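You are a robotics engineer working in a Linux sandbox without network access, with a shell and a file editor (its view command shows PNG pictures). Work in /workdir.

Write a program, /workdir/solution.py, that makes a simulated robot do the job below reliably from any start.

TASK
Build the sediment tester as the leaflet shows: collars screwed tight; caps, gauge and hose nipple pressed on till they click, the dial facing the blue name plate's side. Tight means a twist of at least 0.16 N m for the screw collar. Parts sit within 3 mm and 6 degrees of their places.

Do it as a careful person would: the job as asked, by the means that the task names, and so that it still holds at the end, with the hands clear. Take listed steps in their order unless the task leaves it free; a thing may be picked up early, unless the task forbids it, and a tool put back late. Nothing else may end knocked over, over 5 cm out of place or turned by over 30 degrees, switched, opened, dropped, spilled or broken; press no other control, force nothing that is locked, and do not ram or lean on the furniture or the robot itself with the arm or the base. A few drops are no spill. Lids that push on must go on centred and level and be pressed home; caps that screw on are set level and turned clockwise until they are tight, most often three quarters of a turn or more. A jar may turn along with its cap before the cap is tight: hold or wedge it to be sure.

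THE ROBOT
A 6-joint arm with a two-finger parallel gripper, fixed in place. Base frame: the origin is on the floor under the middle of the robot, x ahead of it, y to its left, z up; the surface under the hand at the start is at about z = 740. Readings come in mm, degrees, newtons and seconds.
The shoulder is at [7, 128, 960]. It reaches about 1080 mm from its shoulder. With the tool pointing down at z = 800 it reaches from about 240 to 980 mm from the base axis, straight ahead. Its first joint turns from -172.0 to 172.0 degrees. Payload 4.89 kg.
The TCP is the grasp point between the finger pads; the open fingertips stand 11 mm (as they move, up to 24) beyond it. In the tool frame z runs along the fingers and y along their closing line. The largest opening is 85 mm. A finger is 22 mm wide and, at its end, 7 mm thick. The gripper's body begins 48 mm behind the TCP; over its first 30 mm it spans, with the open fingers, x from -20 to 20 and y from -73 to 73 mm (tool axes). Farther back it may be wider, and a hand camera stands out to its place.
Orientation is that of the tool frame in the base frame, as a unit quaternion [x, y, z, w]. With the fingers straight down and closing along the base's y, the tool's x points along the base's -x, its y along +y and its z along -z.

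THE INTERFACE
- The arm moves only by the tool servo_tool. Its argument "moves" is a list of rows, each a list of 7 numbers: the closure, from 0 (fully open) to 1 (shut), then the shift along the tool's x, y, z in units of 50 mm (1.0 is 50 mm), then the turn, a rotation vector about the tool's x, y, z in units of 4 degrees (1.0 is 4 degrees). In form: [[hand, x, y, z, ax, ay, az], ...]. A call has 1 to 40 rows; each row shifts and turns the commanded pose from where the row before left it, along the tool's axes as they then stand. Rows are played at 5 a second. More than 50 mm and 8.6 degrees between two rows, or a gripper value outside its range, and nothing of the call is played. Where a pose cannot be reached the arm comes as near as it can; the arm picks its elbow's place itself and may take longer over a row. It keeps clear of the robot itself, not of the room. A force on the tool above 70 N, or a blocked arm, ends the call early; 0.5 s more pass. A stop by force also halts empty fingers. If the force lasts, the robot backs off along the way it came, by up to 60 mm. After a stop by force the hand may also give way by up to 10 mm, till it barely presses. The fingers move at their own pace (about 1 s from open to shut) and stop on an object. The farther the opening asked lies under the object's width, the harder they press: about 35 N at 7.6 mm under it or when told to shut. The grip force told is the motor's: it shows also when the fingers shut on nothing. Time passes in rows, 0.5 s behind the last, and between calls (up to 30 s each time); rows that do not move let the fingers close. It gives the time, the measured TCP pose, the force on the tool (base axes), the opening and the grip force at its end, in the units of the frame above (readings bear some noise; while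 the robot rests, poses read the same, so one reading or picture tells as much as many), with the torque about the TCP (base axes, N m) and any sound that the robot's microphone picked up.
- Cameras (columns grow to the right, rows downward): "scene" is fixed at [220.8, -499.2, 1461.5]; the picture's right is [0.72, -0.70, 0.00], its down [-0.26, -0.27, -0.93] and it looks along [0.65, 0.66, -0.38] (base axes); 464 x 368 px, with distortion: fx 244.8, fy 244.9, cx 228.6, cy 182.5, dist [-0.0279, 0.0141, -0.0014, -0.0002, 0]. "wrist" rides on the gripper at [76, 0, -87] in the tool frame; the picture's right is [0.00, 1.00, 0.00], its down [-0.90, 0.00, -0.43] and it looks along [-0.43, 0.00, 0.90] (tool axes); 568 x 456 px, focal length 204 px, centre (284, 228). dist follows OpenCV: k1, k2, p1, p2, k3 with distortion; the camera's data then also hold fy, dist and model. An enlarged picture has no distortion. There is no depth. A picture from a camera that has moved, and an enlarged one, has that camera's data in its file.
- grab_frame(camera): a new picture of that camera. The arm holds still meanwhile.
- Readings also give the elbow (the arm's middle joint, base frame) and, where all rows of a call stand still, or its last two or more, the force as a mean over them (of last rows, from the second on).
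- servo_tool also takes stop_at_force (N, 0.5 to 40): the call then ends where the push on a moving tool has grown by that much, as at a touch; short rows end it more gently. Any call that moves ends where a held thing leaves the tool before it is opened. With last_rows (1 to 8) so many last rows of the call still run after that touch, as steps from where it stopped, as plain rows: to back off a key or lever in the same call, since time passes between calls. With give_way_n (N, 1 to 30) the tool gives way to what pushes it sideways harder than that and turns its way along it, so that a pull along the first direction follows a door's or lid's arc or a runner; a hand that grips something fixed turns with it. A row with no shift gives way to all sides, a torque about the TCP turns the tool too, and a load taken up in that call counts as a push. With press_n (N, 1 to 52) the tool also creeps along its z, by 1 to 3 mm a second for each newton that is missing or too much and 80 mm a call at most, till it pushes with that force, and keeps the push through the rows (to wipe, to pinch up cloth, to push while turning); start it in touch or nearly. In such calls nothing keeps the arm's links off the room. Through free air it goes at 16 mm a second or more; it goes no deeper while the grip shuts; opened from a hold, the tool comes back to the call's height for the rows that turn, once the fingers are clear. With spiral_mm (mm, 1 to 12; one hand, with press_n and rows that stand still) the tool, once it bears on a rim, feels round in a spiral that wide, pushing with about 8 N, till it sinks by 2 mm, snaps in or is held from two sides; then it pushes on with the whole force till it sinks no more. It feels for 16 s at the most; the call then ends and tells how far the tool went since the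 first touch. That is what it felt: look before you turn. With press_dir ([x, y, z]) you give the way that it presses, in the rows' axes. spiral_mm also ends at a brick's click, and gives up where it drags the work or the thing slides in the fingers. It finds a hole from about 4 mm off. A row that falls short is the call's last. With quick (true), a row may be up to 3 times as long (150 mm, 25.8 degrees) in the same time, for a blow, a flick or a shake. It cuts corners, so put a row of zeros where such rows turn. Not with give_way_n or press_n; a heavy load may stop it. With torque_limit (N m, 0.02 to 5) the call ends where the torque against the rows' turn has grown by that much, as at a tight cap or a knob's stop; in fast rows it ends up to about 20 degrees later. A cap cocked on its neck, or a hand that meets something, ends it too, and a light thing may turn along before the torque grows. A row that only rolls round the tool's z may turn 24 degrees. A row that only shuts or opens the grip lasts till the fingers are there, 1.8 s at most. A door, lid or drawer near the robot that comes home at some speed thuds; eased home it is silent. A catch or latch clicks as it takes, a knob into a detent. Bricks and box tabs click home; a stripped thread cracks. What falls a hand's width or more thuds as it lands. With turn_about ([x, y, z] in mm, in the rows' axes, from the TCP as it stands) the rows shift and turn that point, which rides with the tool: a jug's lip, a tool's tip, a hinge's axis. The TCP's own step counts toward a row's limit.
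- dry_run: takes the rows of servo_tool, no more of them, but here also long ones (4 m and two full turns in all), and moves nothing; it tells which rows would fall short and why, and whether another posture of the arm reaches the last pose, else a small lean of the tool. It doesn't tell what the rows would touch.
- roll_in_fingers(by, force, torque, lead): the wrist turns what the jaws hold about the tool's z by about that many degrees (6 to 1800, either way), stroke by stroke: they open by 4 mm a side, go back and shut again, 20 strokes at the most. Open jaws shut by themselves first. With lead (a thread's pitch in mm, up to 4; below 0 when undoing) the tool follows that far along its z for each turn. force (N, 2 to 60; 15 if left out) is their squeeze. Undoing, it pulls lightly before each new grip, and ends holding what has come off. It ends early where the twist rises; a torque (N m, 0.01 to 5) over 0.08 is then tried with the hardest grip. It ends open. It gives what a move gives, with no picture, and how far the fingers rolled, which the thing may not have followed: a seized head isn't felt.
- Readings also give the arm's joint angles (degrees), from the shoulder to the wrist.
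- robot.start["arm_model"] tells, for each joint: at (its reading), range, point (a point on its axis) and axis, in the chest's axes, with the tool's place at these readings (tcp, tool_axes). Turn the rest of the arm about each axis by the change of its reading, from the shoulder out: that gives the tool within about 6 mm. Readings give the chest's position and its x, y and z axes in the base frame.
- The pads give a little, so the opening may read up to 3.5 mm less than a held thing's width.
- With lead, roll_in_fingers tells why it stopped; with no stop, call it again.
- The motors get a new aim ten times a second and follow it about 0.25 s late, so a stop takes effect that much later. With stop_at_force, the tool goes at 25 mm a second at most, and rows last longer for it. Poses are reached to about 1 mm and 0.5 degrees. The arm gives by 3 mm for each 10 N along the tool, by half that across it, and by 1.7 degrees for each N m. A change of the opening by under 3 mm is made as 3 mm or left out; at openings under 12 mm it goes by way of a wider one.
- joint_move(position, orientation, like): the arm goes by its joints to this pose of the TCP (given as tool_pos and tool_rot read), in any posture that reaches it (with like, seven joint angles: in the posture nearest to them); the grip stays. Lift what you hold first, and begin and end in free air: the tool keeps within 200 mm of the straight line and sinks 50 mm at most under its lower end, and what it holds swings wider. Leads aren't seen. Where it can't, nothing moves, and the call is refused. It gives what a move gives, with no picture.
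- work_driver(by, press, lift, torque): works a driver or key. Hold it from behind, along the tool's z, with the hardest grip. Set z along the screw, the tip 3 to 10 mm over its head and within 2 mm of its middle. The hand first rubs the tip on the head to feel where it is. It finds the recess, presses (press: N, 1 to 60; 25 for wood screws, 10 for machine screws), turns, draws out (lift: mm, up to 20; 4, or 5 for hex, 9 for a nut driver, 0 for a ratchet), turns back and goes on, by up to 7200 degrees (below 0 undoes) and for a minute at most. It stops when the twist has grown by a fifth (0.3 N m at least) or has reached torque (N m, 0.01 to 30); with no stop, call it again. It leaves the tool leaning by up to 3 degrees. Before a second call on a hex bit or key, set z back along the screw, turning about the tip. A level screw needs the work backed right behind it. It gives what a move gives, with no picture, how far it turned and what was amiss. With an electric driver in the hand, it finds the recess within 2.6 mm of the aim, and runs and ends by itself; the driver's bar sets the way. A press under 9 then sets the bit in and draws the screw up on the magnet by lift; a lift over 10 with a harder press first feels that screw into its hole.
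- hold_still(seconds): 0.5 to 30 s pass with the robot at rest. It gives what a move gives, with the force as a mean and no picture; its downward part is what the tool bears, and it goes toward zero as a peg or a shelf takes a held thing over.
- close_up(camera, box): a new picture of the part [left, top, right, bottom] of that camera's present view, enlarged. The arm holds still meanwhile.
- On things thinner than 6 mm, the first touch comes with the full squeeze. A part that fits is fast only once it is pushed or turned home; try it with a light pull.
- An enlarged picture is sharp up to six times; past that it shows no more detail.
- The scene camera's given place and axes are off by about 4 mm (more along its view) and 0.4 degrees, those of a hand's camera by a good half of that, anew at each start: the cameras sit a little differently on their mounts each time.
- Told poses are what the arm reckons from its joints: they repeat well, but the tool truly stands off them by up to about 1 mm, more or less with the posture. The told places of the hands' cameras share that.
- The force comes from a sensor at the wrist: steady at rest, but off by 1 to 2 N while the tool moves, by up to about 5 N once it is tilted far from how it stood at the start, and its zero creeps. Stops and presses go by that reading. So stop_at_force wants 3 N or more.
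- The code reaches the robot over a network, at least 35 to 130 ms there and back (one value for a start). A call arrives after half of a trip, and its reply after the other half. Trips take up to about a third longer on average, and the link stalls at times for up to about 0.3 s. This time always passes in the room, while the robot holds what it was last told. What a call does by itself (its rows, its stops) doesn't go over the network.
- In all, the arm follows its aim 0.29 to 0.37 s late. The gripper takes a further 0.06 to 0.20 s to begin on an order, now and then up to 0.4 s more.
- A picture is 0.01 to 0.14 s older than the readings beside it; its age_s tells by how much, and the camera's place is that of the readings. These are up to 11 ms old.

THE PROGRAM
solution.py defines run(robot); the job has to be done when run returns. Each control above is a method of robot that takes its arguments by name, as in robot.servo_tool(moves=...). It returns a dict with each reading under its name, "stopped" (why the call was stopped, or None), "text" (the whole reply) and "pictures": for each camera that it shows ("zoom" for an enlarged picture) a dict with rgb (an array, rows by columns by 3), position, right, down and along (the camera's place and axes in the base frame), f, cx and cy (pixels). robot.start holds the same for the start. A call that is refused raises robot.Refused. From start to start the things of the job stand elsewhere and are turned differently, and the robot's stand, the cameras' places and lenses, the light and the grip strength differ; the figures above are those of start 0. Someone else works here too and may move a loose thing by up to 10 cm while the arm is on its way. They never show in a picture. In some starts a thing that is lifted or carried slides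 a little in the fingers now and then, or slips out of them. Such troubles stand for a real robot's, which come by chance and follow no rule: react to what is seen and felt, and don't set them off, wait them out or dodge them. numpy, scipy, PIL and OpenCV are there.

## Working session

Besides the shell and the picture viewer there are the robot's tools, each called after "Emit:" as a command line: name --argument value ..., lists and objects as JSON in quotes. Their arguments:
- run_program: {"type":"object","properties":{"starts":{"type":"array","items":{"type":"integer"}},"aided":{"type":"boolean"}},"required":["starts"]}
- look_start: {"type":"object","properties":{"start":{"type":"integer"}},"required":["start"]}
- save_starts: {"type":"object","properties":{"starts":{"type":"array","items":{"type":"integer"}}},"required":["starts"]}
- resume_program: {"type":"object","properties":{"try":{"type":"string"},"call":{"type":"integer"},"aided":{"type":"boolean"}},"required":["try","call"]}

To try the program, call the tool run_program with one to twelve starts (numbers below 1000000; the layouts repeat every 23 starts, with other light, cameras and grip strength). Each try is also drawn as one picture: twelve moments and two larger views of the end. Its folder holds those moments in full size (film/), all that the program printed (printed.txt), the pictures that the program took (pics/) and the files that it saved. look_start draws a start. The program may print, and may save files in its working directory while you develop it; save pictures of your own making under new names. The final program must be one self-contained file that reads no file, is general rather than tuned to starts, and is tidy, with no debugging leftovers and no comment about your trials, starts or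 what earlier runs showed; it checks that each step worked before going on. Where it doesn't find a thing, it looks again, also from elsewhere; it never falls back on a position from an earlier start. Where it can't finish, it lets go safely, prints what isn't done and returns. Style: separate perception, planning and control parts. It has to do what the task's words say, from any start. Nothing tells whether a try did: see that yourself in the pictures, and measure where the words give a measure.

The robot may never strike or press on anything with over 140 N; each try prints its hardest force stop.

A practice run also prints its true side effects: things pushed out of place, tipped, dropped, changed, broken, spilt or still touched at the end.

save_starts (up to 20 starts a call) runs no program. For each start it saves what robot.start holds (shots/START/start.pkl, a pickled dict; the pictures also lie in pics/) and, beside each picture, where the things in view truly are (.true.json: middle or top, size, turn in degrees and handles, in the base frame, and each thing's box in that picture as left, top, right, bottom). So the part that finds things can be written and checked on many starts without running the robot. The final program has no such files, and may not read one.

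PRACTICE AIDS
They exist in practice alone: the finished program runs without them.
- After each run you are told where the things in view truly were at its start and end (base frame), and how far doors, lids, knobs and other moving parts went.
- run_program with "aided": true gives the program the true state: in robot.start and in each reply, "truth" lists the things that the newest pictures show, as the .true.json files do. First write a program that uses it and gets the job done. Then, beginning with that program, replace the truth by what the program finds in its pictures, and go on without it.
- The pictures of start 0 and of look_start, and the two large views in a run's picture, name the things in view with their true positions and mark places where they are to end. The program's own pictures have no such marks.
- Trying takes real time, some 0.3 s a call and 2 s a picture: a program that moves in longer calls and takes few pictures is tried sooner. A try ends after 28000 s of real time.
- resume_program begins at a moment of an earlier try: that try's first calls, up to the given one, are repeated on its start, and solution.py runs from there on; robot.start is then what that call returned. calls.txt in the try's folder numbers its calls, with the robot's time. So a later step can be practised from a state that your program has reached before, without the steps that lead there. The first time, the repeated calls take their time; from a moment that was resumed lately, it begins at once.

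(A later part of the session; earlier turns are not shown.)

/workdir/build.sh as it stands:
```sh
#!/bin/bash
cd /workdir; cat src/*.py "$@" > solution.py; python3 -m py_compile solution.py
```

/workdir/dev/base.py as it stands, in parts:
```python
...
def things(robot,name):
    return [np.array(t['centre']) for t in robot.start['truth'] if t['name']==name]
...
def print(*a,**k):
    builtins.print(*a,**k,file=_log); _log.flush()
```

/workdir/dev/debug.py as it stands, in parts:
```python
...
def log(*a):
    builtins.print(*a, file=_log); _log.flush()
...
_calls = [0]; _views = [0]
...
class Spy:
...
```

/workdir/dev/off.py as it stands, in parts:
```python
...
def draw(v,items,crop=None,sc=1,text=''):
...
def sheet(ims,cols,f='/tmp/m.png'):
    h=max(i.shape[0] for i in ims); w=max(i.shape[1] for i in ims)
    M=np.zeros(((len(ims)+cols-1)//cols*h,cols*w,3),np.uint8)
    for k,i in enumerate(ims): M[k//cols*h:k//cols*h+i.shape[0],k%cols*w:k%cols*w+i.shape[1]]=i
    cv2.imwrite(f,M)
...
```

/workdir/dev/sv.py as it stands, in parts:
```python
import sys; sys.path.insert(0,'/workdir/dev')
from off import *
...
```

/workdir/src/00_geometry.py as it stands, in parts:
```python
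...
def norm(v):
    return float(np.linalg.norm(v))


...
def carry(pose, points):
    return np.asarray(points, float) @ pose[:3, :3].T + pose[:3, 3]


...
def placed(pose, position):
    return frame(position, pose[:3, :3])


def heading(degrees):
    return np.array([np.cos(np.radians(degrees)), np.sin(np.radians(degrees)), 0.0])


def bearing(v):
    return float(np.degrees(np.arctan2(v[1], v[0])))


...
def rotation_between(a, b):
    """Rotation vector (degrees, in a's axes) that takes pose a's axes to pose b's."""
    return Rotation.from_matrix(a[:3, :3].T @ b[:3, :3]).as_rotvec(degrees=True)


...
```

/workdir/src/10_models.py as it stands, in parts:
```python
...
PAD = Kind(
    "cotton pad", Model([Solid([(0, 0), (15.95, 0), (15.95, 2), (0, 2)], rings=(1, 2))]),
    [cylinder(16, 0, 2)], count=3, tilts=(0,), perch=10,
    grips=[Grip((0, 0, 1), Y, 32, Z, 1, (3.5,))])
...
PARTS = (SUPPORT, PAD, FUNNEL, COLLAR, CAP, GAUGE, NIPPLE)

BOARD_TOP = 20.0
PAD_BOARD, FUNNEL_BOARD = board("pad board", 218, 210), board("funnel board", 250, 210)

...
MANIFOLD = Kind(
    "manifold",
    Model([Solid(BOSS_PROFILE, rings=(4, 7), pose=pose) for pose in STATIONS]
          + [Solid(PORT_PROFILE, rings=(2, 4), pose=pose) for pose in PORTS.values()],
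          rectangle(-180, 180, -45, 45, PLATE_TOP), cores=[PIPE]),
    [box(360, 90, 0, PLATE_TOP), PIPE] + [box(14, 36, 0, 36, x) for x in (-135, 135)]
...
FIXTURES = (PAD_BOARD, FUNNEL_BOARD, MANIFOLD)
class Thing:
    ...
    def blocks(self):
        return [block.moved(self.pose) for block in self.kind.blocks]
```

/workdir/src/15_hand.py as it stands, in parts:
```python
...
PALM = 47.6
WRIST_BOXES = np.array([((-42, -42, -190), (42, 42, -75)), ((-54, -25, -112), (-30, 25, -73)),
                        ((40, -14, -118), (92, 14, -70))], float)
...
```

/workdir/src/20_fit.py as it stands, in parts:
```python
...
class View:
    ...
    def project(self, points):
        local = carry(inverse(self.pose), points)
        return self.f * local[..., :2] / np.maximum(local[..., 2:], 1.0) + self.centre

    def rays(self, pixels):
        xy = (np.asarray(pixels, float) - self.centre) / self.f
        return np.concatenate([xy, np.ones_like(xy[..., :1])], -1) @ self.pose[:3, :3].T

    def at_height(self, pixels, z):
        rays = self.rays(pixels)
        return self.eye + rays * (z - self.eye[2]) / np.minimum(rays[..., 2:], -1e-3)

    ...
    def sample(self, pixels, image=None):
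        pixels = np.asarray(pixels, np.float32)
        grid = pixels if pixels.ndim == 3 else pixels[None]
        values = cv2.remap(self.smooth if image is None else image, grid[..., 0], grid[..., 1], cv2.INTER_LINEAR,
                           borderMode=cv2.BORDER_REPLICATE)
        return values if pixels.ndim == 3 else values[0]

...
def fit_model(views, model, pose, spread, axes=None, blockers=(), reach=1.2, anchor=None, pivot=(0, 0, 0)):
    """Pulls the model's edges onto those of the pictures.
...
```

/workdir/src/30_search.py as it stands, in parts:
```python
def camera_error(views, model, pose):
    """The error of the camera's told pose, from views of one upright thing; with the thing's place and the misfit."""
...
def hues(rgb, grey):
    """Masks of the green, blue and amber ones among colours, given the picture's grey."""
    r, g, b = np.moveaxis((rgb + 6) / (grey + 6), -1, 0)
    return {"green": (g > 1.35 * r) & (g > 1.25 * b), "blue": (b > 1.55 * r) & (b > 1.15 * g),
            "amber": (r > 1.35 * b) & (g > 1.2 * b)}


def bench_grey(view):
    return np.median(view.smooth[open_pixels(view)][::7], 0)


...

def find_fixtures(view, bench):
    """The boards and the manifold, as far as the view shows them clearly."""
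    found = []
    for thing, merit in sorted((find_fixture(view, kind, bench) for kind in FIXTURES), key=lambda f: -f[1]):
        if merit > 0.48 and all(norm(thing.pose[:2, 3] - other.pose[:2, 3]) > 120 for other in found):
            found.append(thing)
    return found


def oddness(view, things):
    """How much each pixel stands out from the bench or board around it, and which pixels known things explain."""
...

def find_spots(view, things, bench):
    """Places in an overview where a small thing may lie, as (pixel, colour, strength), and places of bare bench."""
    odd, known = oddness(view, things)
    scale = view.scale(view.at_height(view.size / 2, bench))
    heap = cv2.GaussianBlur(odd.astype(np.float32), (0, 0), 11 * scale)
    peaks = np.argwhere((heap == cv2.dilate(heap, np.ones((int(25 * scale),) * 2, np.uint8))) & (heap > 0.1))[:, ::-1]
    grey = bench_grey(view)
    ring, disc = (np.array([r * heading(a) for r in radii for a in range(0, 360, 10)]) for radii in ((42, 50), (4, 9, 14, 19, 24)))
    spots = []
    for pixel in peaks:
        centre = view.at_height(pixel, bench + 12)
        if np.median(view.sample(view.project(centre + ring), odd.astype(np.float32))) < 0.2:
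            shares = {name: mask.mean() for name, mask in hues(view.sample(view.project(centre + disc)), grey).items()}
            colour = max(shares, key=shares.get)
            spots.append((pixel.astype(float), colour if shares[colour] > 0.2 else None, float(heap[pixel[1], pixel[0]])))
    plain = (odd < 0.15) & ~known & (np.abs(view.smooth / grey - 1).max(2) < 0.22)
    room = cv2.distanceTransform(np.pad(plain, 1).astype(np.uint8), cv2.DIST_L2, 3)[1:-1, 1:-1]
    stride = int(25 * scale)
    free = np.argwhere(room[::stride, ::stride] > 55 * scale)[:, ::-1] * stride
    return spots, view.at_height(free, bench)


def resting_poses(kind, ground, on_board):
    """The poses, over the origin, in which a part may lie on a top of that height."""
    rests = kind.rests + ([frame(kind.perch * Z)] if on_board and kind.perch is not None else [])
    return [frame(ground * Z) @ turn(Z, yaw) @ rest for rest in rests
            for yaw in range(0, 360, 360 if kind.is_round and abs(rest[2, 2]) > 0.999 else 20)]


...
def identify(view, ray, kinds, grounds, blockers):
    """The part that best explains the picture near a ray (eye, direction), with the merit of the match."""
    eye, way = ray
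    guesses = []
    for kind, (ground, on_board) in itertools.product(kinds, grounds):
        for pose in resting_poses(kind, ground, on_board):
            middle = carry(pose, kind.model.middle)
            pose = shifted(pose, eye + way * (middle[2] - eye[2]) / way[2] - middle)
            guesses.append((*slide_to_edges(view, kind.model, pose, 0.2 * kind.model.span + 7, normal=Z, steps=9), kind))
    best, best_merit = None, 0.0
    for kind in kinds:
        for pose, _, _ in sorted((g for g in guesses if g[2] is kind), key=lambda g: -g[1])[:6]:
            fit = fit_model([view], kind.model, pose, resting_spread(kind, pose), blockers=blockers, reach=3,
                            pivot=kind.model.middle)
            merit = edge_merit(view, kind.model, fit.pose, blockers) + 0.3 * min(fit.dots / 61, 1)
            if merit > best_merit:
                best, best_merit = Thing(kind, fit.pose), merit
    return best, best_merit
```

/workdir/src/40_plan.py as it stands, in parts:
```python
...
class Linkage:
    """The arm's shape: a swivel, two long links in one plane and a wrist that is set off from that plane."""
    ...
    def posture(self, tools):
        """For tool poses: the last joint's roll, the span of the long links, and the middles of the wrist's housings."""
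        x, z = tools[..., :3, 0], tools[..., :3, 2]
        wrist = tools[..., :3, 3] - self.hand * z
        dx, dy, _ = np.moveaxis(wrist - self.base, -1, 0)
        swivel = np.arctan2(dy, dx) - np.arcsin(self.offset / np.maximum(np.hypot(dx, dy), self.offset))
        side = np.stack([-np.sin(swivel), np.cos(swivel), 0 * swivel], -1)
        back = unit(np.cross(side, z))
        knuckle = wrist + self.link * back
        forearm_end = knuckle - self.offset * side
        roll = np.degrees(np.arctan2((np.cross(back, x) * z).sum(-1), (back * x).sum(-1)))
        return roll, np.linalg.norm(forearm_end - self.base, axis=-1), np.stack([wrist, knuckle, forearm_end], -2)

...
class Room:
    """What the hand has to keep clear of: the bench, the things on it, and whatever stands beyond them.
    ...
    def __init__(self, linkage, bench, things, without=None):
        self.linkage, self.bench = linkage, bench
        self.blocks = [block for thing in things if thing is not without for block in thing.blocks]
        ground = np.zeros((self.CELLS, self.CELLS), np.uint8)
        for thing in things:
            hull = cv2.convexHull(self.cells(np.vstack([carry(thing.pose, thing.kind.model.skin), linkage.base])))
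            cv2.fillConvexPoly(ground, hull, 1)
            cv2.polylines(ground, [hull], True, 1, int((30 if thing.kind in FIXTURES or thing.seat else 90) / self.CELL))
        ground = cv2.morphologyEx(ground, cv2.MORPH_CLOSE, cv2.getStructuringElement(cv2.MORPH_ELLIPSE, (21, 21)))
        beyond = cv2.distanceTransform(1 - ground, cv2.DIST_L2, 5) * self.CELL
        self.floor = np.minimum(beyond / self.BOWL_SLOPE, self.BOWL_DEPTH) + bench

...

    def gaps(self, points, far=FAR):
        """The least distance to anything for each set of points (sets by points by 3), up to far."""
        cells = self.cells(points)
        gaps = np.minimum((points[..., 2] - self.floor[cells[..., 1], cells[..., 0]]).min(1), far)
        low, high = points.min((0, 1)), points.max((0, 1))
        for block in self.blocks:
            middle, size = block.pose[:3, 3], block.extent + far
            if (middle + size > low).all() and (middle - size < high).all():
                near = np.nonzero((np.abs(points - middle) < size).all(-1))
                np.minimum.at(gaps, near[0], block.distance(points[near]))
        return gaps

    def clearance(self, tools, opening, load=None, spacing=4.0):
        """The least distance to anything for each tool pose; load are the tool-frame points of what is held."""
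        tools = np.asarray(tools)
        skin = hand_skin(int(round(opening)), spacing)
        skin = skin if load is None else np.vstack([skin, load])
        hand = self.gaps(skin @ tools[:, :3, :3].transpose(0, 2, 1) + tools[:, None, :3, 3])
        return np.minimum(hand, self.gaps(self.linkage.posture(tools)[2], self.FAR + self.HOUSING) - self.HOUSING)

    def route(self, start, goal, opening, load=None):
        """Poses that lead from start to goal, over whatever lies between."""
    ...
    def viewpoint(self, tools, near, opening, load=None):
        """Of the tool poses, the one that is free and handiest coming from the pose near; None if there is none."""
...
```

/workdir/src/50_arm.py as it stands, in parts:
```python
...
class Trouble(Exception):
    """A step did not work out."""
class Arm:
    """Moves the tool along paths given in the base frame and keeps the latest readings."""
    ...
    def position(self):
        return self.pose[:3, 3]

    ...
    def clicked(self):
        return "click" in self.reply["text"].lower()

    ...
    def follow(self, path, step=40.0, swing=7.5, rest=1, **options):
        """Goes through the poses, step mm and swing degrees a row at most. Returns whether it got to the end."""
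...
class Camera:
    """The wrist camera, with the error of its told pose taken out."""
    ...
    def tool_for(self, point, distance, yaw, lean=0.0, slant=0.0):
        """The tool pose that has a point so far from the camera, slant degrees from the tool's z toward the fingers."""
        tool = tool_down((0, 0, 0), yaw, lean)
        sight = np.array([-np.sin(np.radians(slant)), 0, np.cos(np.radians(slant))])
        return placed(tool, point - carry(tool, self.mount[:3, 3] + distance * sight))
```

```bash
cd /workdir && python3 - <<'E'
p='/workdir/src/15_hand.py'; s=open(p).read()
s=s.replace("((-42, -42, -190), (42, 42, -75))","((-42, -42, -290), (42, 42, -75))")
open(p,'w').write(s)

p='/workdir/src/40_plan.py'; s=open(p).read()
s=s.replace("np.stack([wrist, knuckle, forearm_end], -2)","np.stack([knuckle, forearm_end], -2)")
s=s.replace('''        cells = self.cells(points)
        gaps = np.minimum((points[..., 2] - self.floor[cells[..., 1], cells[..., 0]]).min(1), far)
''','''        gaps = np.minimum((points[..., 2] - floor).min(1), far)
''')
s=s.replace('''    def gaps(self, points, far=FAR):
        """The least distance to anything for each set of points (sets by points by 3), up to far."""''','''    def gaps(self, points, floor, far):
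        """The least distance to a floor or a thing for each set of points (sets by points by 3), up to far."""''')
s=s.replace('''        hand = self.gaps(skin @ tools[:, :3, :3].transpose(0, 2, 1) + tools[:, None, :3, 3])
        return np.minimum(hand, self.gaps(self.linkage.posture(tools)[2], self.FAR + self.HOUSING) - self.HOUSING)
''','''        points = skin @ tools[:, :3, :3].transpose(0, 2, 1) + tools[:, None, :3, 3]
        cells = self.cells(points)
        housings = self.gaps(self.linkage.posture(tools)[2], self.bench, self.FAR + self.HOUSING) - self.HOUSING
        return np.minimum(self.gaps(points, self.bowl[cells[..., 1], cells[..., 0]], self.FAR), housings)
''')
s=s.replace("self.floor = np.minimum","self.bowl = np.minimum")
open(p,'w').write(s)

p='/workdir/src/30_search.py'; s=open(p).read()
a=s.index("def find_spots"); b=s.index("def resting_poses")
s=s[:a]+'''def peaks_of(image, scale, least):
    """Pixels where an image, blurred to the size of a part, has its tops; with the heights of these."""
    heap = cv2.GaussianBlur(image.astype(np.float32), (0, 0), 13 * scale)
    tops = np.argwhere((heap == cv2.dilate(heap, np.ones((int(30 * scale),) * 2, np.uint8))) & (heap > least))
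    return [(top[::-1].astype(float), float(heap[tuple(top)])) for top in tops]


def find_spots(view, things, bench):
    """Pixels of an overview where an unknown part may lie, each with its colour; the likeliest come first."""
    odd, known = oddness(view, things)
    scale = view.scale(view.at_height(view.size / 2, bench))
    spots = []
    for colour, mask in hues(view.smooth, bench_grey(view)).items():
        mask = cv2.morphologyEx((mask & ~known).astype(np.uint8), cv2.MORPH_CLOSE, np.ones((int(8 * scale),) * 2, np.uint8))
        _, labels, stats, _ = cv2.connectedComponentsWithStats(mask)
        small = (labels > 0) & (stats[labels, cv2.CC_STAT_AREA] < 7000 * scale ** 2)
        solid = cv2.morphologyEx(small.astype(np.uint8), cv2.MORPH_CLOSE, np.ones((int(20 * scale),) * 2, np.uint8))
        spots += [(2 + height, pixel, colour) for pixel, height in peaks_of(solid, scale, 0.3)]
    ring = np.array([r * heading(a) for r in (40, 48) for a in range(0, 360, 10)])
    for pixel, height in peaks_of(odd, scale, 0.08):
        around = view.sample(view.project(view.at_height(pixel, bench + 12) + ring), odd.astype(np.float32))
        spots.append((height - around.mean(), pixel, None))
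    return [(pixel, colour) for merit, pixel, colour in sorted(spots, key=lambda s: -s[0]) if merit > 0.08]


def find_bare_bench(view, things, bench):
    """Points of the bench that have nothing around them."""
    odd, known = oddness(view, things)
    scale = view.scale(view.at_height(view.size / 2, bench))
    plain = (odd < 0.15) & ~known & (np.abs(view.smooth / bench_grey(view) - 1).max(2) < 0.22)
    room = cv2.distanceTransform(np.pad(plain, 1).astype(np.uint8), cv2.DIST_L2, 3)[1:-1, 1:-1]
    stride = int(25 * scale)
    return view.at_height(np.argwhere(room[::stride, ::stride] > 55 * scale)[:, ::-1] * stride, bench)


'''+s[b:]
s+='''

class Scene:
    """What is known of the bench: its height and the things on it."""

    def __init__(self):
        self.bench, self.things = BENCH_HEIGHT, []

    def of(self, *kinds):
        return [thing for thing in self.things if thing.kind in kinds]

    def missing(self, kinds=PARTS):
        return [kind for kind in kinds if len(self.of(kind)) < kind.count]

    def blockers(self, point, without=()):
        """Models and poses of the things that may hide something near a point."""
        return [(thing.kind.model, thing.pose) for thing in self.things
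                if thing not in without and min(block.distance(point) for block in thing.blocks) < 70]

    def grounds(self, eye, way):
        """The tops that a part on a ray may lie on, as (height, whether it is a board's)."""
        tops, open_bench = [], True
        for fixture in self.of(*FIXTURES):
            plate = fixture.blocks[0]
            height = plate.pose[2, 3] + plate.half[2]
            over, under = (np.max(np.abs(carry(plate.to_local, eye + way * (z - eye[2]) / way[2])[:2]) - plate.half[:2])
                           for z in (height + 10, self.bench + 10))
            tops += [(height, fixture.kind is not MANIFOLD)] * bool(over < 12)
            open_bench &= under > -15
        return tops + [(self.bench, False)] * bool(open_bench or not tops)
'''
open(p,'w').write(s)

p='/workdir/src/10_models.py'; s=open(p).read()
s=s.replace("BOARD_TOP = 20.0\n","BENCH_HEIGHT, BOARD_TOP = 740.0, 20.0\n")
open(p,'w').write(s)

p='/workdir/src/50_arm.py'; s=open(p).read()
s=s.replace('''        return "click" in self.reply["text"].lower()''','''        return any(sound in self.reply["text"].lower() for sound in ("heard: snap", "heard: click"))''')
s+='''

class Pilot:
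    """Takes the hand, with what it carries, round the things on the bench."""

    def __init__(self, robot, scene):
        self.scene, self.linkage = scene, Linkage(robot.start)
        self.arm = Arm(robot)
        self.camera = Camera(robot, self.arm)
        self.carried, self.held = None, None

    @property
    def load(self):
        return None if self.carried is None else carry(self.held, self.carried.kind.model.skin[::5])

    def room(self, without=None):
        return Room(self.linkage, self.scene.bench, self.scene.things, without or self.carried)

    def go(self, tool):
        """Takes the tool through free air to a pose."""
        arm = self.arm
        if not arm.follow(self.room().route(arm.aim, tool, arm.opening, self.load), rest=2):
            raise Trouble("the move ended early: %s" % (arm.reply["stopped"] or "out of reach"))
        if norm(arm.position - tool[:3, 3]) > 1.3 or norm(rotation_between(arm.pose, tool)) > 0.9:
            arm.aim = arm.pose.copy()

    def go_to_see(self, point, distance, slants, near=None, yaws=range(0, 360, 15), lean=0.0):
        """Brings the camera to see a point, at the first of the slants that can be had. Returns whether it could."""
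        room = self.room()
        for slant in slants:
            tools = [self.camera.tool_for(point, distance, yaw, lean, slant) for yaw in yaws]
            tool = room.viewpoint(tools, self.arm.aim if near is None else near, self.arm.opening, self.load)
            if tool is not None:
                self.go(tool)
                return True
        return False
'''
open(p,'w').write(s)
E
cat > src/60_survey.py <<'E'


# =============================================================================
# The job
# =============================================================================

class Surveyor:
    """Takes the camera round the bench and keeps the scene up to date."""

    RANGE, FIELD = 410.0, 640.0

    def __init__(self, pilot):
        self.pilot, self.camera, self.scene = pilot, pilot.camera, pilot.scene
        self.bare = np.zeros((0, 3))

    def overview(self, point, distance=RANGE):
        """A picture of the bench around a point, or None where the arm cannot get."""
        point = np.array([point[0], point[1], self.scene.bench])
        outward = bearing(point - self.pilot.linkage.base)
        if self.pilot.go_to_see(point, distance, (10, 20, 30), yaws=outward + np.array([-15, 0, 15])):
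            return self.camera.view(point, self.FIELD * distance / self.RANGE)
        return None

    def find_fixtures(self):
        """Sweeps over the bench till both boards and the manifold are found."""
        base, scene = self.pilot.linkage.base, self.scene
        first = bearing(self.pilot.arm.position - base)
        for radius, swing in itertools.product((680, 500, 820), (0, -22, 22, -44, 44, -66, 66, -88, 88)):
            view = self.overview(base + radius * heading(first + swing))
            for guess in find_fixtures(view, scene.bench, scene.missing(FIXTURES), 0.4) if view else []:
                if all(norm(guess.pose[:2, 3] - known.pose[:2, 3]) > 120 for known in scene.things):
                    view = self.overview(guess.pose[:3, 3])
                    for thing in find_fixtures(view, scene.bench, scene.missing(FIXTURES), 0.48) if view else []:
                        if norm(thing.pose[:2, 3] - guess.pose[:2, 3]) < 50:
                            scene.things.append(thing)
            if not scene.missing(FIXTURES):
                return
        raise Trouble("cannot find the " + " or the ".join(kind.name for kind in scene.missing(FIXTURES)))

    def examine(self, view, pixel, kinds):
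        """Enlarges a spot of an overview; a part that shows there is added to the scene."""
        scene, ray = self.scene, (view.eye, view.rays(pixel))
        point = view.at_height(pixel, scene.bench + 25)
        thing, merit = identify(self.camera.view(point, 120), ray, kinds, scene.grounds(*ray), scene.blockers(point))
        if merit > 0.45 and all(norm(thing.middle - other.middle) > 12 for other in scene.things):
            scene.things.append(thing)

    def scan(self, point, kinds=PARTS, distance=RANGE, tries=14):
        """Looks around a point for missing parts of these kinds."""
        scene, view = self.scene, self.overview(point, distance)
        if view is None:
            return
        for fixture in scene.of(*FIXTURES):
            if norm(fixture.pose[:2, 3] - point[:2]) < 100:
                fixture.pose = fit_model([view], fixture.kind.model, placed(fixture.pose, [*fixture.pose[:2, 3], scene.bench]),
                                         LEVEL_FIT, reach=6).pose
        tried = []
        for _ in range(tries):
            for pixel, colour in find_spots(view, scene.things, scene.bench):
                wanted = [kind for kind in scene.missing(kinds) if kind.colour == colour]
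                spot = view.at_height(pixel, scene.bench + 20)
                if wanted and norm(spot[:2] - point[:2]) < 0.65 * distance and all(norm(spot - old) > 15 for old in tried):
                    tried.append(spot)
                    self.examine(view, pixel, wanted)
                    break
            else:
                break
        self.bare = np.vstack([self.bare, find_bare_bench(view, scene.things, scene.bench)])

    def calibrate(self):
        """Finds the error of the camera's told pose, and the bench's height, from views all round a pad."""
        pilot, scene = self.pilot, self.scene
        centre = scene.of(PAD_BOARD)[0].pose[:3, 3]
        for attempt in range(4):
            self.scan(centre + 60 * attempt * heading(120 * attempt), [PAD], tries=1 + 3 * attempt)
            if not scene.of(PAD):
                continue
            pad = scene.of(PAD)[0]
            outward, views = bearing(pad.middle - pilot.linkage.base), []
            for yaw, lean, slant in ((0, 25, 28), (0, -25, 25), (-90, 0, 0), (-90, 0, 36), (0, 0, 0), (80, 0, 36), (80, 0, 0)):
                if pilot.go_to_see(pad.middle, 165, [slant], yaws=outward + yaw + np.array([-15, 0, 15]), lean=lean):
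                    views.append(self.camera.view(pad.middle, 65))
            error, pose, misfit = camera_error(views, PAD.model, pad.pose)
            scene.things.remove(pad)
            bench = pose[2, 3] - PAD.perch - BOARD_TOP
            if misfit < 2 and abs(bench - scene.bench) < 6:
                self.camera.error, scene.bench = self.camera.error @ error, bench
                return
        raise Trouble("cannot calibrate the camera on a pad")

    def find_parts(self, kinds=PARTS):
        """Looks over the boards and the manifold, then all round them, till no part of these kinds is missing."""
        for reach, distance in ((0, self.RANGE), (170, 330), (260, self.RANGE)):
            for fixture in sorted(self.scene.of(*FIXTURES), key=lambda f: FIXTURES.index(f.kind)):
                for side in (0, 90, 180, 270) if reach else (0,):
                    if self.scene.missing(kinds):
                        self.scan(carry(fixture.pose, reach * heading(side)), distance=distance)

    def survey(self):
        self.find_fixtures()
        self.calibrate()
        self.find_parts()
E
python3 - <<'E'
p='/workdir/src/30_search.py'; s=open(p).read()
s=s.replace('''def find_fixtures(view, bench):
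    """The boards and the manifold, as far as the view shows them clearly."""
    found = []
    for thing, merit in sorted((find_fixture(view, kind, bench) for kind in FIXTURES), key=lambda f: -f[1]):
        if merit > 0.48 and''','''def find_fixtures(view, bench, kinds, least):
    """The fixtures of these kinds that the view shows with at least this merit."""
    found = []
    for thing, merit in sorted((find_fixture(view, kind, bench) for kind in kinds), key=lambda f: -f[1]):
        if merit > least and''')
open(p,'w').write(s)
E
cat > /tmp/t.py <<'E'
import sys,time; sys.path.insert(0,'/workdir/dev')
from off import *
ims=[]
for s in (0,3,6,9,1,2):
    for v in survey(s)[::2]:
        th=find_fixtures(v,740,FIXTURES,.4)
        t=time.time(); sp=find_spots(v,th,740); dt=time.time()-t
        im=draw(v,[],text=str(s))
        for i,(p,c) in enumerate(sp):
            q=tuple(int(x) for x in p); cv2.circle(im,q,3,(0,0,255) if c is None else (0,255,255),-1); cv2.putText(im,str(i),(q[0]+5,q[1]),0,.4,(0,0,255))
        ims.append(im[:380]); print(s,[t.kind.name for t in th],len(sp),dt)
sheet(ims,3)
E
python3 /tmp/t.py
```

```text
0 ['manifold', 'pad board'] 37 0.12437105178833008
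0 ['funnel board'] 27 0.11944389343261719
3 ['pad board'] 39 0.12443256378173828
3 ['manifold', 'funnel board'] 37 0.12026286125183105
6 ['manifold', 'pad board'] 39 0.12149548530578613
6 ['funnel board'] 35 0.12386775016784668
9 ['manifold', 'pad board'] 36 0.12469267845153809
9 ['funnel board'] 35 0.12068772315979004
1 ['pad board'] 44 0.11990118026733398
1 ['funnel board', 'manifold'] 33 0.12316656112670898
2 ['manifold', 'pad board'] 40 0.11978840827941895
2 ['funnel board'] 31 0.12105488777160645
```

View /tmp/m.png

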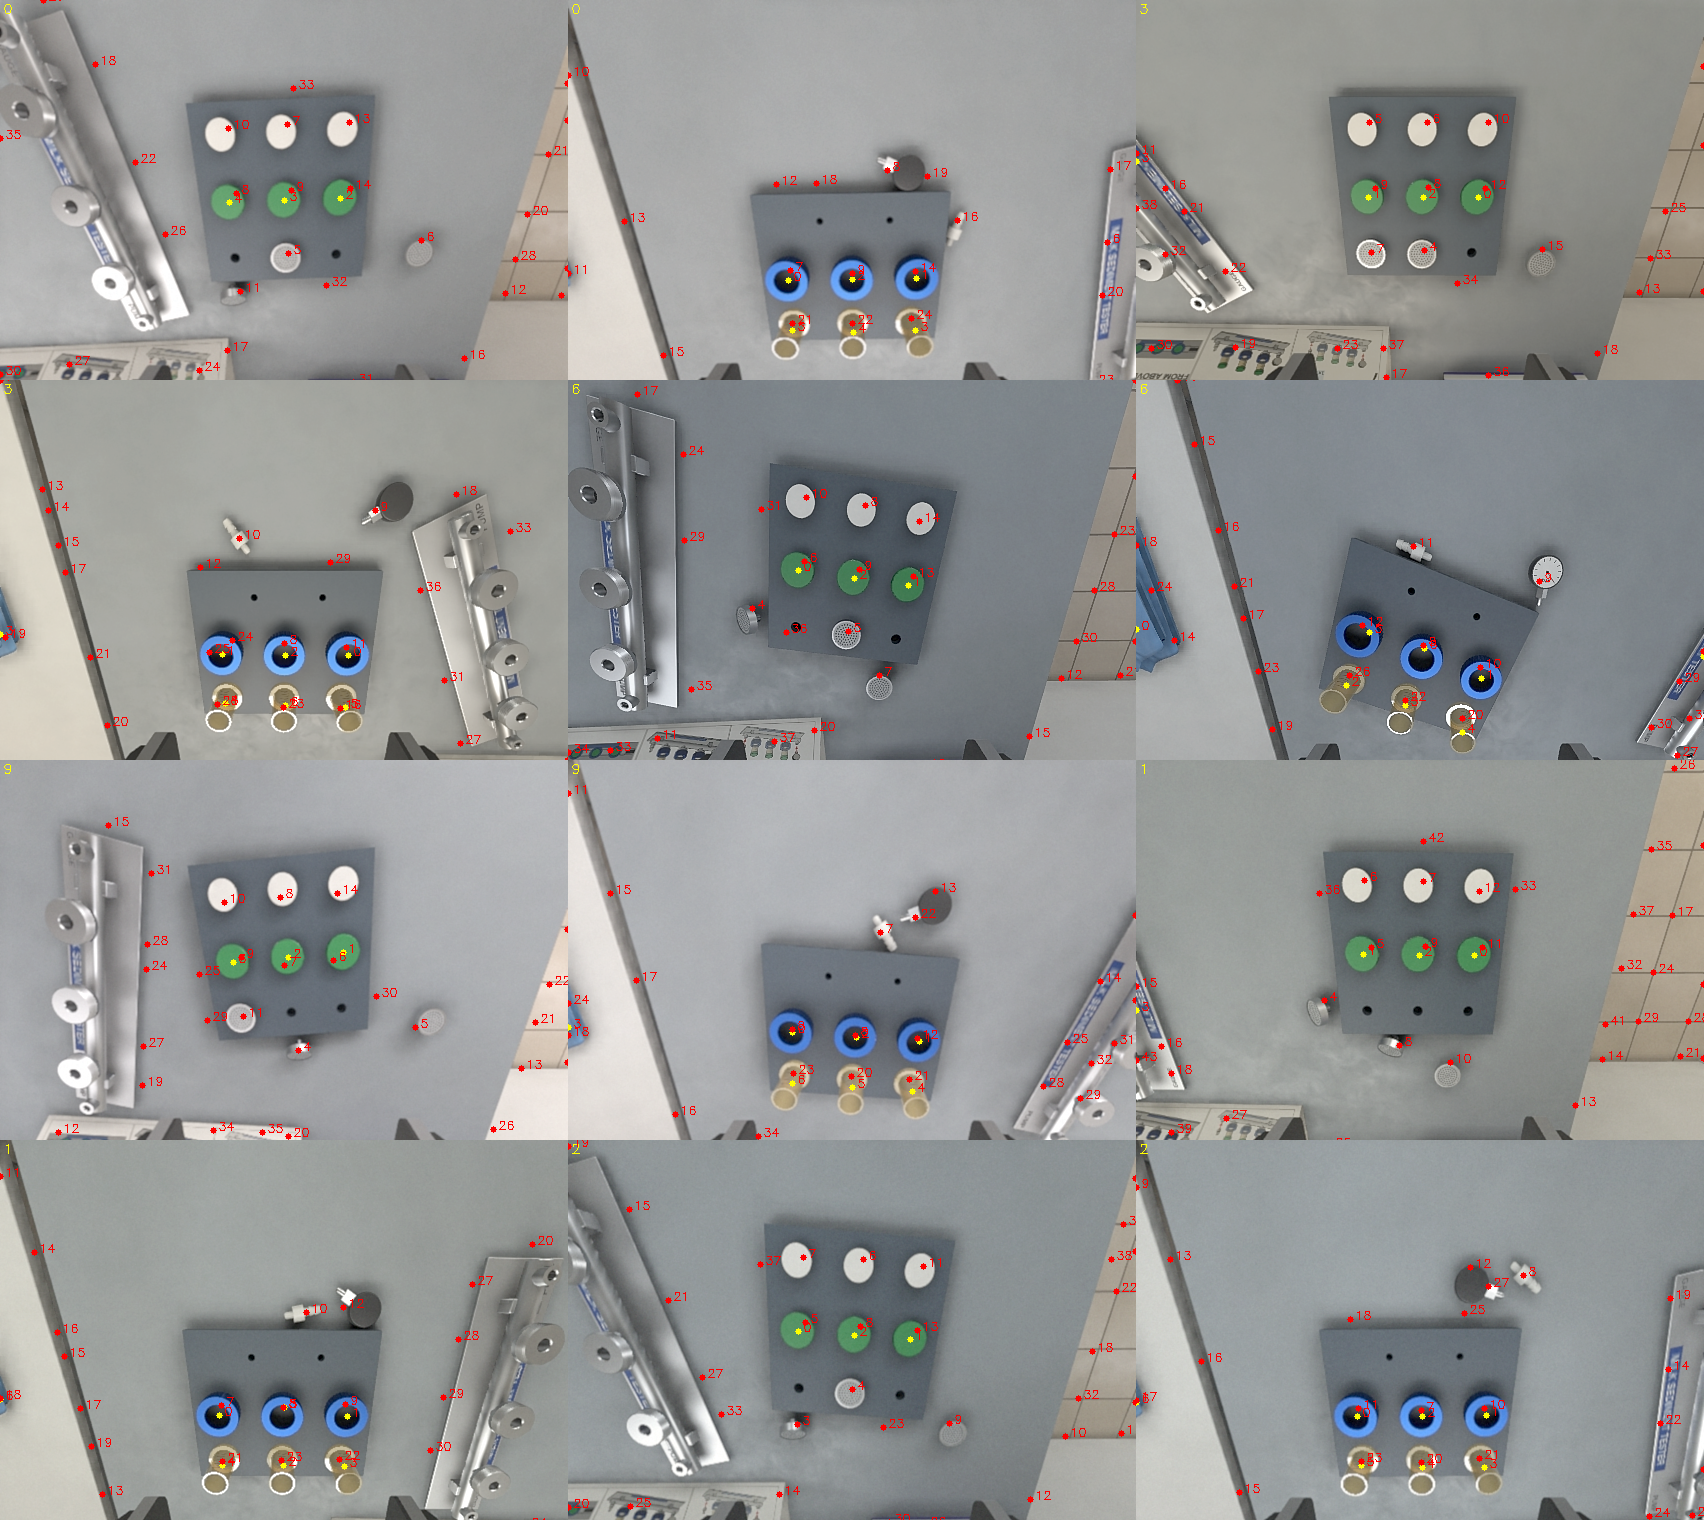

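```bash
cd /workdir && sed -i 's/pose, 0.2 \* kind.model.span + 7, normal=Z, steps=9)/pose, 14 if kind.colour else 27, normal=Z)/' src/30_search.py && cat >> dev/debug.py <<'E'
def brief(t):
    if t is None: return None
    return '%s %s tilt %.0f dir %.0f' % (t.kind.name, np.round(t.middle, 1), t.tilt, bearing(t.pose[:3, 2] if t.tilt > 5 else t.pose[:3, 0]))
_identify = identify
_idn = [0]
def identify(view, ray, kinds, grounds, blockers):
    t0 = time.process_time(); t, m = _identify(view, ray, kinds, grounds, blockers)
    log('IDENT v%d' % view.id, brief(t), 'merit %.2f' % m, '%.1fs' % (time.process_time() - t0), [k.name[-5:] for k in kinds], np.round(grounds, 0).tolist())
    pickle.dump(dict(ray=ray, kinds=[k.name for k in kinds], grounds=grounds, merit=m, found=t and (t.kind.name, t.pose)), open('v/%03d.id' % view.id, 'wb'))
    return t, m
_ff = find_fixture
def find_fixture(view, kind, bench):
    t, m = _ff(view, kind, bench); log('FIX v%d' % view.id, kind.name, brief(t), '%.2f' % m); return t, m
_ce = camera_error
def camera_error(views, model, pose):
    e, p, m = _ce(views, model, pose); log('CAL', len(views), e[:3, 3], rotation_between(np.eye(4), e), p[:3, 3], m); return e, p, m
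def dump(scene, name, **more):
    pickle.dump(dict(bench=scene.bench, things=[(t.kind.name, t.pose, t.seat) for t in scene.things], **more), open(name + '.pkl', 'wb'))
E
cat > /tmp/e.py <<'E'
def run(robot):
    t0=time.time()
    pilot=Pilot(Spy(robot),Scene()); s=Surveyor(pilot)
    pilot.arm.follow([placed(pilot.arm.aim,[*pilot.arm.position[:2],1060])])
    try: s.survey()
    except Trouble as e: print('TROUBLE',e)
    dump(pilot.scene,'scene',bare=s.bare,error=pilot.camera.error)
    print('missing',[k.name for k in pilot.scene.missing()],'views',_views[0],'calls',_calls[0],'bench %.1f'%pilot.scene.bench,'real %.0f cpu %.0f'%(time.time()-t0,time.process_time()), time.strftime('%H:%M:%S'))
E
./build.sh dev/debug.py /tmp/e.py
```

```text
(no output)
```

Emit:
run_program --starts '[0,3,6,12]'

```text
start 0: the program ran to its end; ended at 142 s after 106 calls; force stops 0; side effects: none; picture: runs/021_start0/film.png
truly, at the start (base frame, mm): tester manifold middle [603.0, 293.0, 780.0], turned 59.0 degrees; pad support middle [361.0, 628.0, 752.0], turned 85.0 degrees; cotton pad middle [342.0, 446.0, 771.0], turned -43.0 degrees; filter funnel middle [869.0, 109.0, 797.0], turned -44.0 degrees; pad support middle [489.0, 505.0, 758.0], turned -43.0 degrees; cotton pad middle [391.0, 400.0, 771.0], turned -43.0 degrees; filter funnel middle [930.0, 49.0, 797.0], turned -44.0 degrees; pad support middle [584.0, 492.0, 752.0], turned 77.0 degrees; cotton pad middle [441.0, 353.0, 771.0], turned -43.0 degrees; filter funnel middle [991.0, -10.0, 797.0], turned -44.0 degrees; screw collar middle [819.0, 57.0, 774.0], turned -44.0 degrees; dust cap middle [391.0, 499.0, 766.0], turned -43.0 degrees; screw collar middle [880.0, -2.0, 774.0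], turned -44.0 degrees; dust cap middle [440.0, 452.0, 766.0], turned -43.0 degrees; screw collar middle [941.0, -62.0, 774.0], turned -44.0 degrees; dust cap middle [490.0, 406.0, 766.0], turned -43.0 degrees
truly, at the end (base frame, mm): tester manifold middle [603.0, 293.0, 780.0], turned 59.0 degrees; pad support middle [361.0, 628.0, 752.0], turned 85.0 degrees; cotton pad middle [342.0, 446.0, 771.0], turned -43.0 degrees; filter funnel middle [869.0, 109.0, 797.0], turned -44.0 degrees; pad support middle [489.0, 505.0, 758.0], turned -43.0 degrees; cotton pad middle [391.0, 400.0, 771.0], turned -43.0 degrees; filter funnel middle [930.0, 49.0, 797.0], turned -44.0 degrees; pad support middle [584.0, 492.0, 752.0], turned 77.0 degrees; cotton pad middle [441.0, 353.0, 771.0], turned -43.0 degrees; filter funnel middle [991.0, -10.0, 797.0], turned -44.0 degrees; screw collar middle [819.0, 57.0, 774.0], turned -44.0 degrees; dust cap middle [391.0, 499.0, 766.0], turned -43.0 degrees; screw collar middle [880.0, -2.0, 774.0], turned -44.0 degrees; dust cap middle [440.0, 452.0, 766.0], turned -43.0 degrees; screw collar middle [941.0, -62.0, 774.0], turned -44.0 degrees; dust cap middle [490.0, 406.0, 766.0], turned -43.0 degrees
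solution.py:910: RuntimeWarning: overflow encountered in multiply
  beyond = cv2.distanceTransform(1 - ground, cv2.DIST_L2, 5) * self.CELL
missing [] views 73 calls 106 bench 740.2 real 205 cpu 49 06:22:35

start 3: the program ran to its end; ended at 134 s after 107 calls; force stops 0; side effects: none; picture: runs/021_start3/film.png
truly, at the start (base frame, mm): tester manifold middle [732.0, 296.0, 780.0], turned -109.0 degrees; pad support middle [421.0, 741.0, 752.0], turned -179.0 degrees; cotton pad middle [377.0, 561.0, 771.0], turned -45.0 degrees; filter funnel middle [924.0, 217.0, 797.0], turned -45.0 degrees; pad support middle [527.0, 615.0, 758.0], turned -45.0 degrees; cotton pad middle [425.0, 513.0, 771.0], turned -45.0 degrees; filter funnel middle [984.0, 157.0, 797.0], turned -45.0 degrees; pad support middle [575.0, 567.0, 758.0], turned -45.0 degrees; cotton pad middle [473.0, 465.0, 771.0], turned -45.0 degrees; filter funnel middle [1044.0, 97.0, 797.0], turned -45.0 degrees; screw collar middle [873.0, 166.0, 774.0], turned -45.0 degrees; dust cap middle [428.0, 612.0, 766.0], turned -45.0 degrees; screw collar middle [933.0, 106.0, 774.0], turned -45.0 degrees; dust cap middle [476.0, 564.0, 766.0], turned -45.0 degrees; screw collar middle [993.0, 46.0, 774.0], turned -45.0 degrees; dust cap middle [524.0, 516.0, 766.0], turned -45.0 degrees
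truly, at the end (base frame, mm): tester manifold middle [732.0, 296.0, 780.0], turned -109.0 degrees; filter funnel middle [924.0, 217.0, 797.0], turned -45.0 degrees; filter funnel middle [984.0, 157.0, 797.0], turned -45.0 degrees; filter funnel middle [1044.0, 97.0, 797.0], turned -45.0 degrees; screw collar middle [873.0, 166.0, 774.0], turned -45.0 degrees; screw collar middle [933.0, 106.0, 774.0], turned -45.0 degrees; dust cap middle [476.0, 564.0, 766.0], turned -45.0 degrees; screw collar middle [993.0, 46.0, 774.0], turned -45.0 degrees; dust cap middle [524.0, 516.0, 766.0], turned -45.0 degrees; vacuum gauge middle [725.0, 68.0, 749.0], turned -104.0 degrees; hose nipple middle [874.0, -38.0, 749.0], turned -99.0 degrees; funnel board middle [933.0, 106.0, 750.0], turned -45.0 degrees
solution.py:910: RuntimeWarning: overflow encountered in multiply
  beyond = cv2.distanceTransform(1 - ground, cv2.DIST_L2, 5) * self.CELL
missing [] views 75 calls 107 bench 739.8 real 199 cpu 47 06:22:32

start 6: the program ran to its end; ended at 71 s after 23 calls; force stops 0; side effects: none; picture: runs/021_start6/film.png
truly, at the start (base frame, mm): tester manifold middle [656.0, 372.0, 780.0], turned 31.0 degrees; pad support middle [538.0, 696.0, 752.0], turned 15.0 degrees; cotton pad middle [359.0, 572.0, 771.0], turned -52.0 degrees; filter funnel middle [997.0, 182.0, 797.0], turned -66.0 degrees; pad support middle [515.0, 606.0, 758.0], turned -52.0 degrees; cotton pad middle [400.0, 518.0, 771.0], turned -52.0 degrees; filter funnel middle [1032.0, 104.0, 797.0], turned -66.0 degrees; pad support middle [593.0, 503.0, 752.0], turned 56.0 degrees; cotton pad middle [442.0, 465.0, 771.0], turned -52.0 degrees; filter funnel middle [1067.0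, 27.0, 797.0], turned -66.0 degrees; screw collar middle [931.0, 152.0, 774.0], turned -66.0 degrees; dust cap middle [416.0, 616.0, 766.0], turned -52.0 degrees; screw collar middle [967.0, 75.0, 774.0], turned -66.0 degrees; dust cap middle [458.0, 562.0, 766.0], turned -52.0 degrees; screw collar middle [1002.0, -3.0, 774.0], turned -66.0 degrees; dust cap middle [499.0, 508.0, 766.0], turned -52.0 degrees
truly, at the end (base frame, mm): tester manifold middle [656.0, 372.0, 780.0], turned 31.0 degrees; pad support middle [538.0, 696.0, 752.0], turned 15.0 degrees; cotton pad middle [359.0, 572.0, 771.0], turned -52.0 degrees; filter funnel middle [997.0, 182.0, 797.0], turned -66.0 degrees; pad support middle [515.0, 606.0, 758.0], turned -52.0 degrees; cotton pad middle [400.0, 518.0, 771.0], turned -52.0 degrees; filter funnel middle [1032.0, 104.0, 797.0], turned -66.0 degrees; pad support middle [593.0, 503.0, 752.0], turned 56.0 degrees; cotton pad middle [442.0, 465.0, 771.0], turned -52.0 degrees; filter funnel middle [1067.0, 27.0, 797.0], turned -66.0 degrees; screw collar middle [931.0, 152.0, 774.0], turned -66.0 degrees; dust cap middle [416.0, 616.0, 766.0], turned -52.0 degrees; screw collar middle [967.0, 75.0, 774.0], turned -66.0 degrees; dust cap middle [458.0, 562.0, 766.0], turned -52.0 degrees; screw collar middle [1002.0, -3.0, 774.0], turned -66.0 degrees; dust cap middle [499.0, 508.0, 766.0], turned -52.0 degrees
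solution.py:910: RuntimeWarning: overflow encountered in multiply
  beyond = cv2.distanceTransform(1 - ground, cv2.DIST_L2, 5) * self.CELL
TROUBLE the move ended early: out of reach
missing ['pad support', 'cotton pad', 'filter funnel', 'screw collar', 'dust cap', 'vacuum gauge', 'hose nipple'] views 10 calls 23 bench 740.0 real 70 cpu 14 06:20:21

start 12: the program ran to its end; ended at 155 s after 117 calls; force stops 0; side effects: none; picture: runs/021_start12/film.png
truly, at the start (base frame, mm): tester manifold middle [735.0, 436.0, 780.0], turned -69.0 degrees; pad support middle [485.0, 744.0, 758.0], turned -67.0 degrees; cotton pad middle [352.0, 689.0, 771.0], turned -67.0 degrees; filter funnel middle [924.0, 286.0, 797.0], turned -41.0 degrees; pad support middle [511.0, 682.0, 758.0], turned -67.0 degrees; cotton pad middle [378.0, 626.0, 771.0], turned -67.0 degrees; filter funnel middle [988.0, 230.0, 797.0], turned -41.0 degrees; pad support middle [537.0, 619.0, 758.0], turned -67.0 degrees; cotton pad middle [405.0, 563.0, 771.0], turned -67.0 degrees; filter funnel middle [1052.0, 174.0, 797.0], turned -41.0 degrees; screw collar middle [877.0, 232.0, 774.0], turned -41.0 degrees; dust cap middle [419.0, 716.0, 766.0], turned -67.0 degrees; screw collar middle [941.0, 176.0, 774.0], turned -41.0 degrees; dust cap middle [445.0, 654.0, 766.0], turned -67.0 degrees; screw collar middle [1004.0, 120.0, 774.0], turned -41.0 degrees; dust cap middle [471.0, 591.0, 766.0], turned -67.0 degrees
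truly, at the end (base frame, mm): tester manifold middle [735.0, 436.0, 780.0], turned -69.0 degrees; pad support middle [485.0, 744.0, 758.0], turned -67.0 degrees; cotton pad middle [352.0, 689.0, 771.0], turned -67.0 degrees; filter funnel middle [924.0, 286.0, 797.0], turned -41.0 degrees; pad support middle [511.0, 682.0, 758.0], turned -67.0 degrees; cotton pad middle [378.0, 626.0, 771.0], turned -67.0 degrees; filter funnel middle [988.0, 230.0, 797.0], turned -41.0 degrees; pad support middle [537.0, 619.0, 758.0], turned -67.0 degrees; cotton pad middle [405.0, 563.0, 771.0], turned -67.0 degrees; filter funnel middle [1052.0, 174.0, 797.0], turned -41.0 degrees; screw collar middle [877.0, 232.0, 774.0], turned -41.0 degrees; dust cap middle [419.0, 716.0, 766.0], turned -67.0 degrees; screw collar middle [941.0, 176.0, 774.0], turned -41.0 degrees; dust cap middle [445.0, 654.0, 766.0], turned -67.0 degrees; screw collar middle [1004.0, 120.0, 774.0], turned -41.0 degrees; dust cap middle [471.0, 591.0, 766.0], turned -67.0 degrees
solution.py:910: RuntimeWarning: overflow encountered in multiply
  beyond = cv2.distanceTransform(1 - ground, cv2.DIST_L2, 5) * self.CELL
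missing [] views 80 calls 117 bench 741.1 real 213 cpu 45 06:22:44
```

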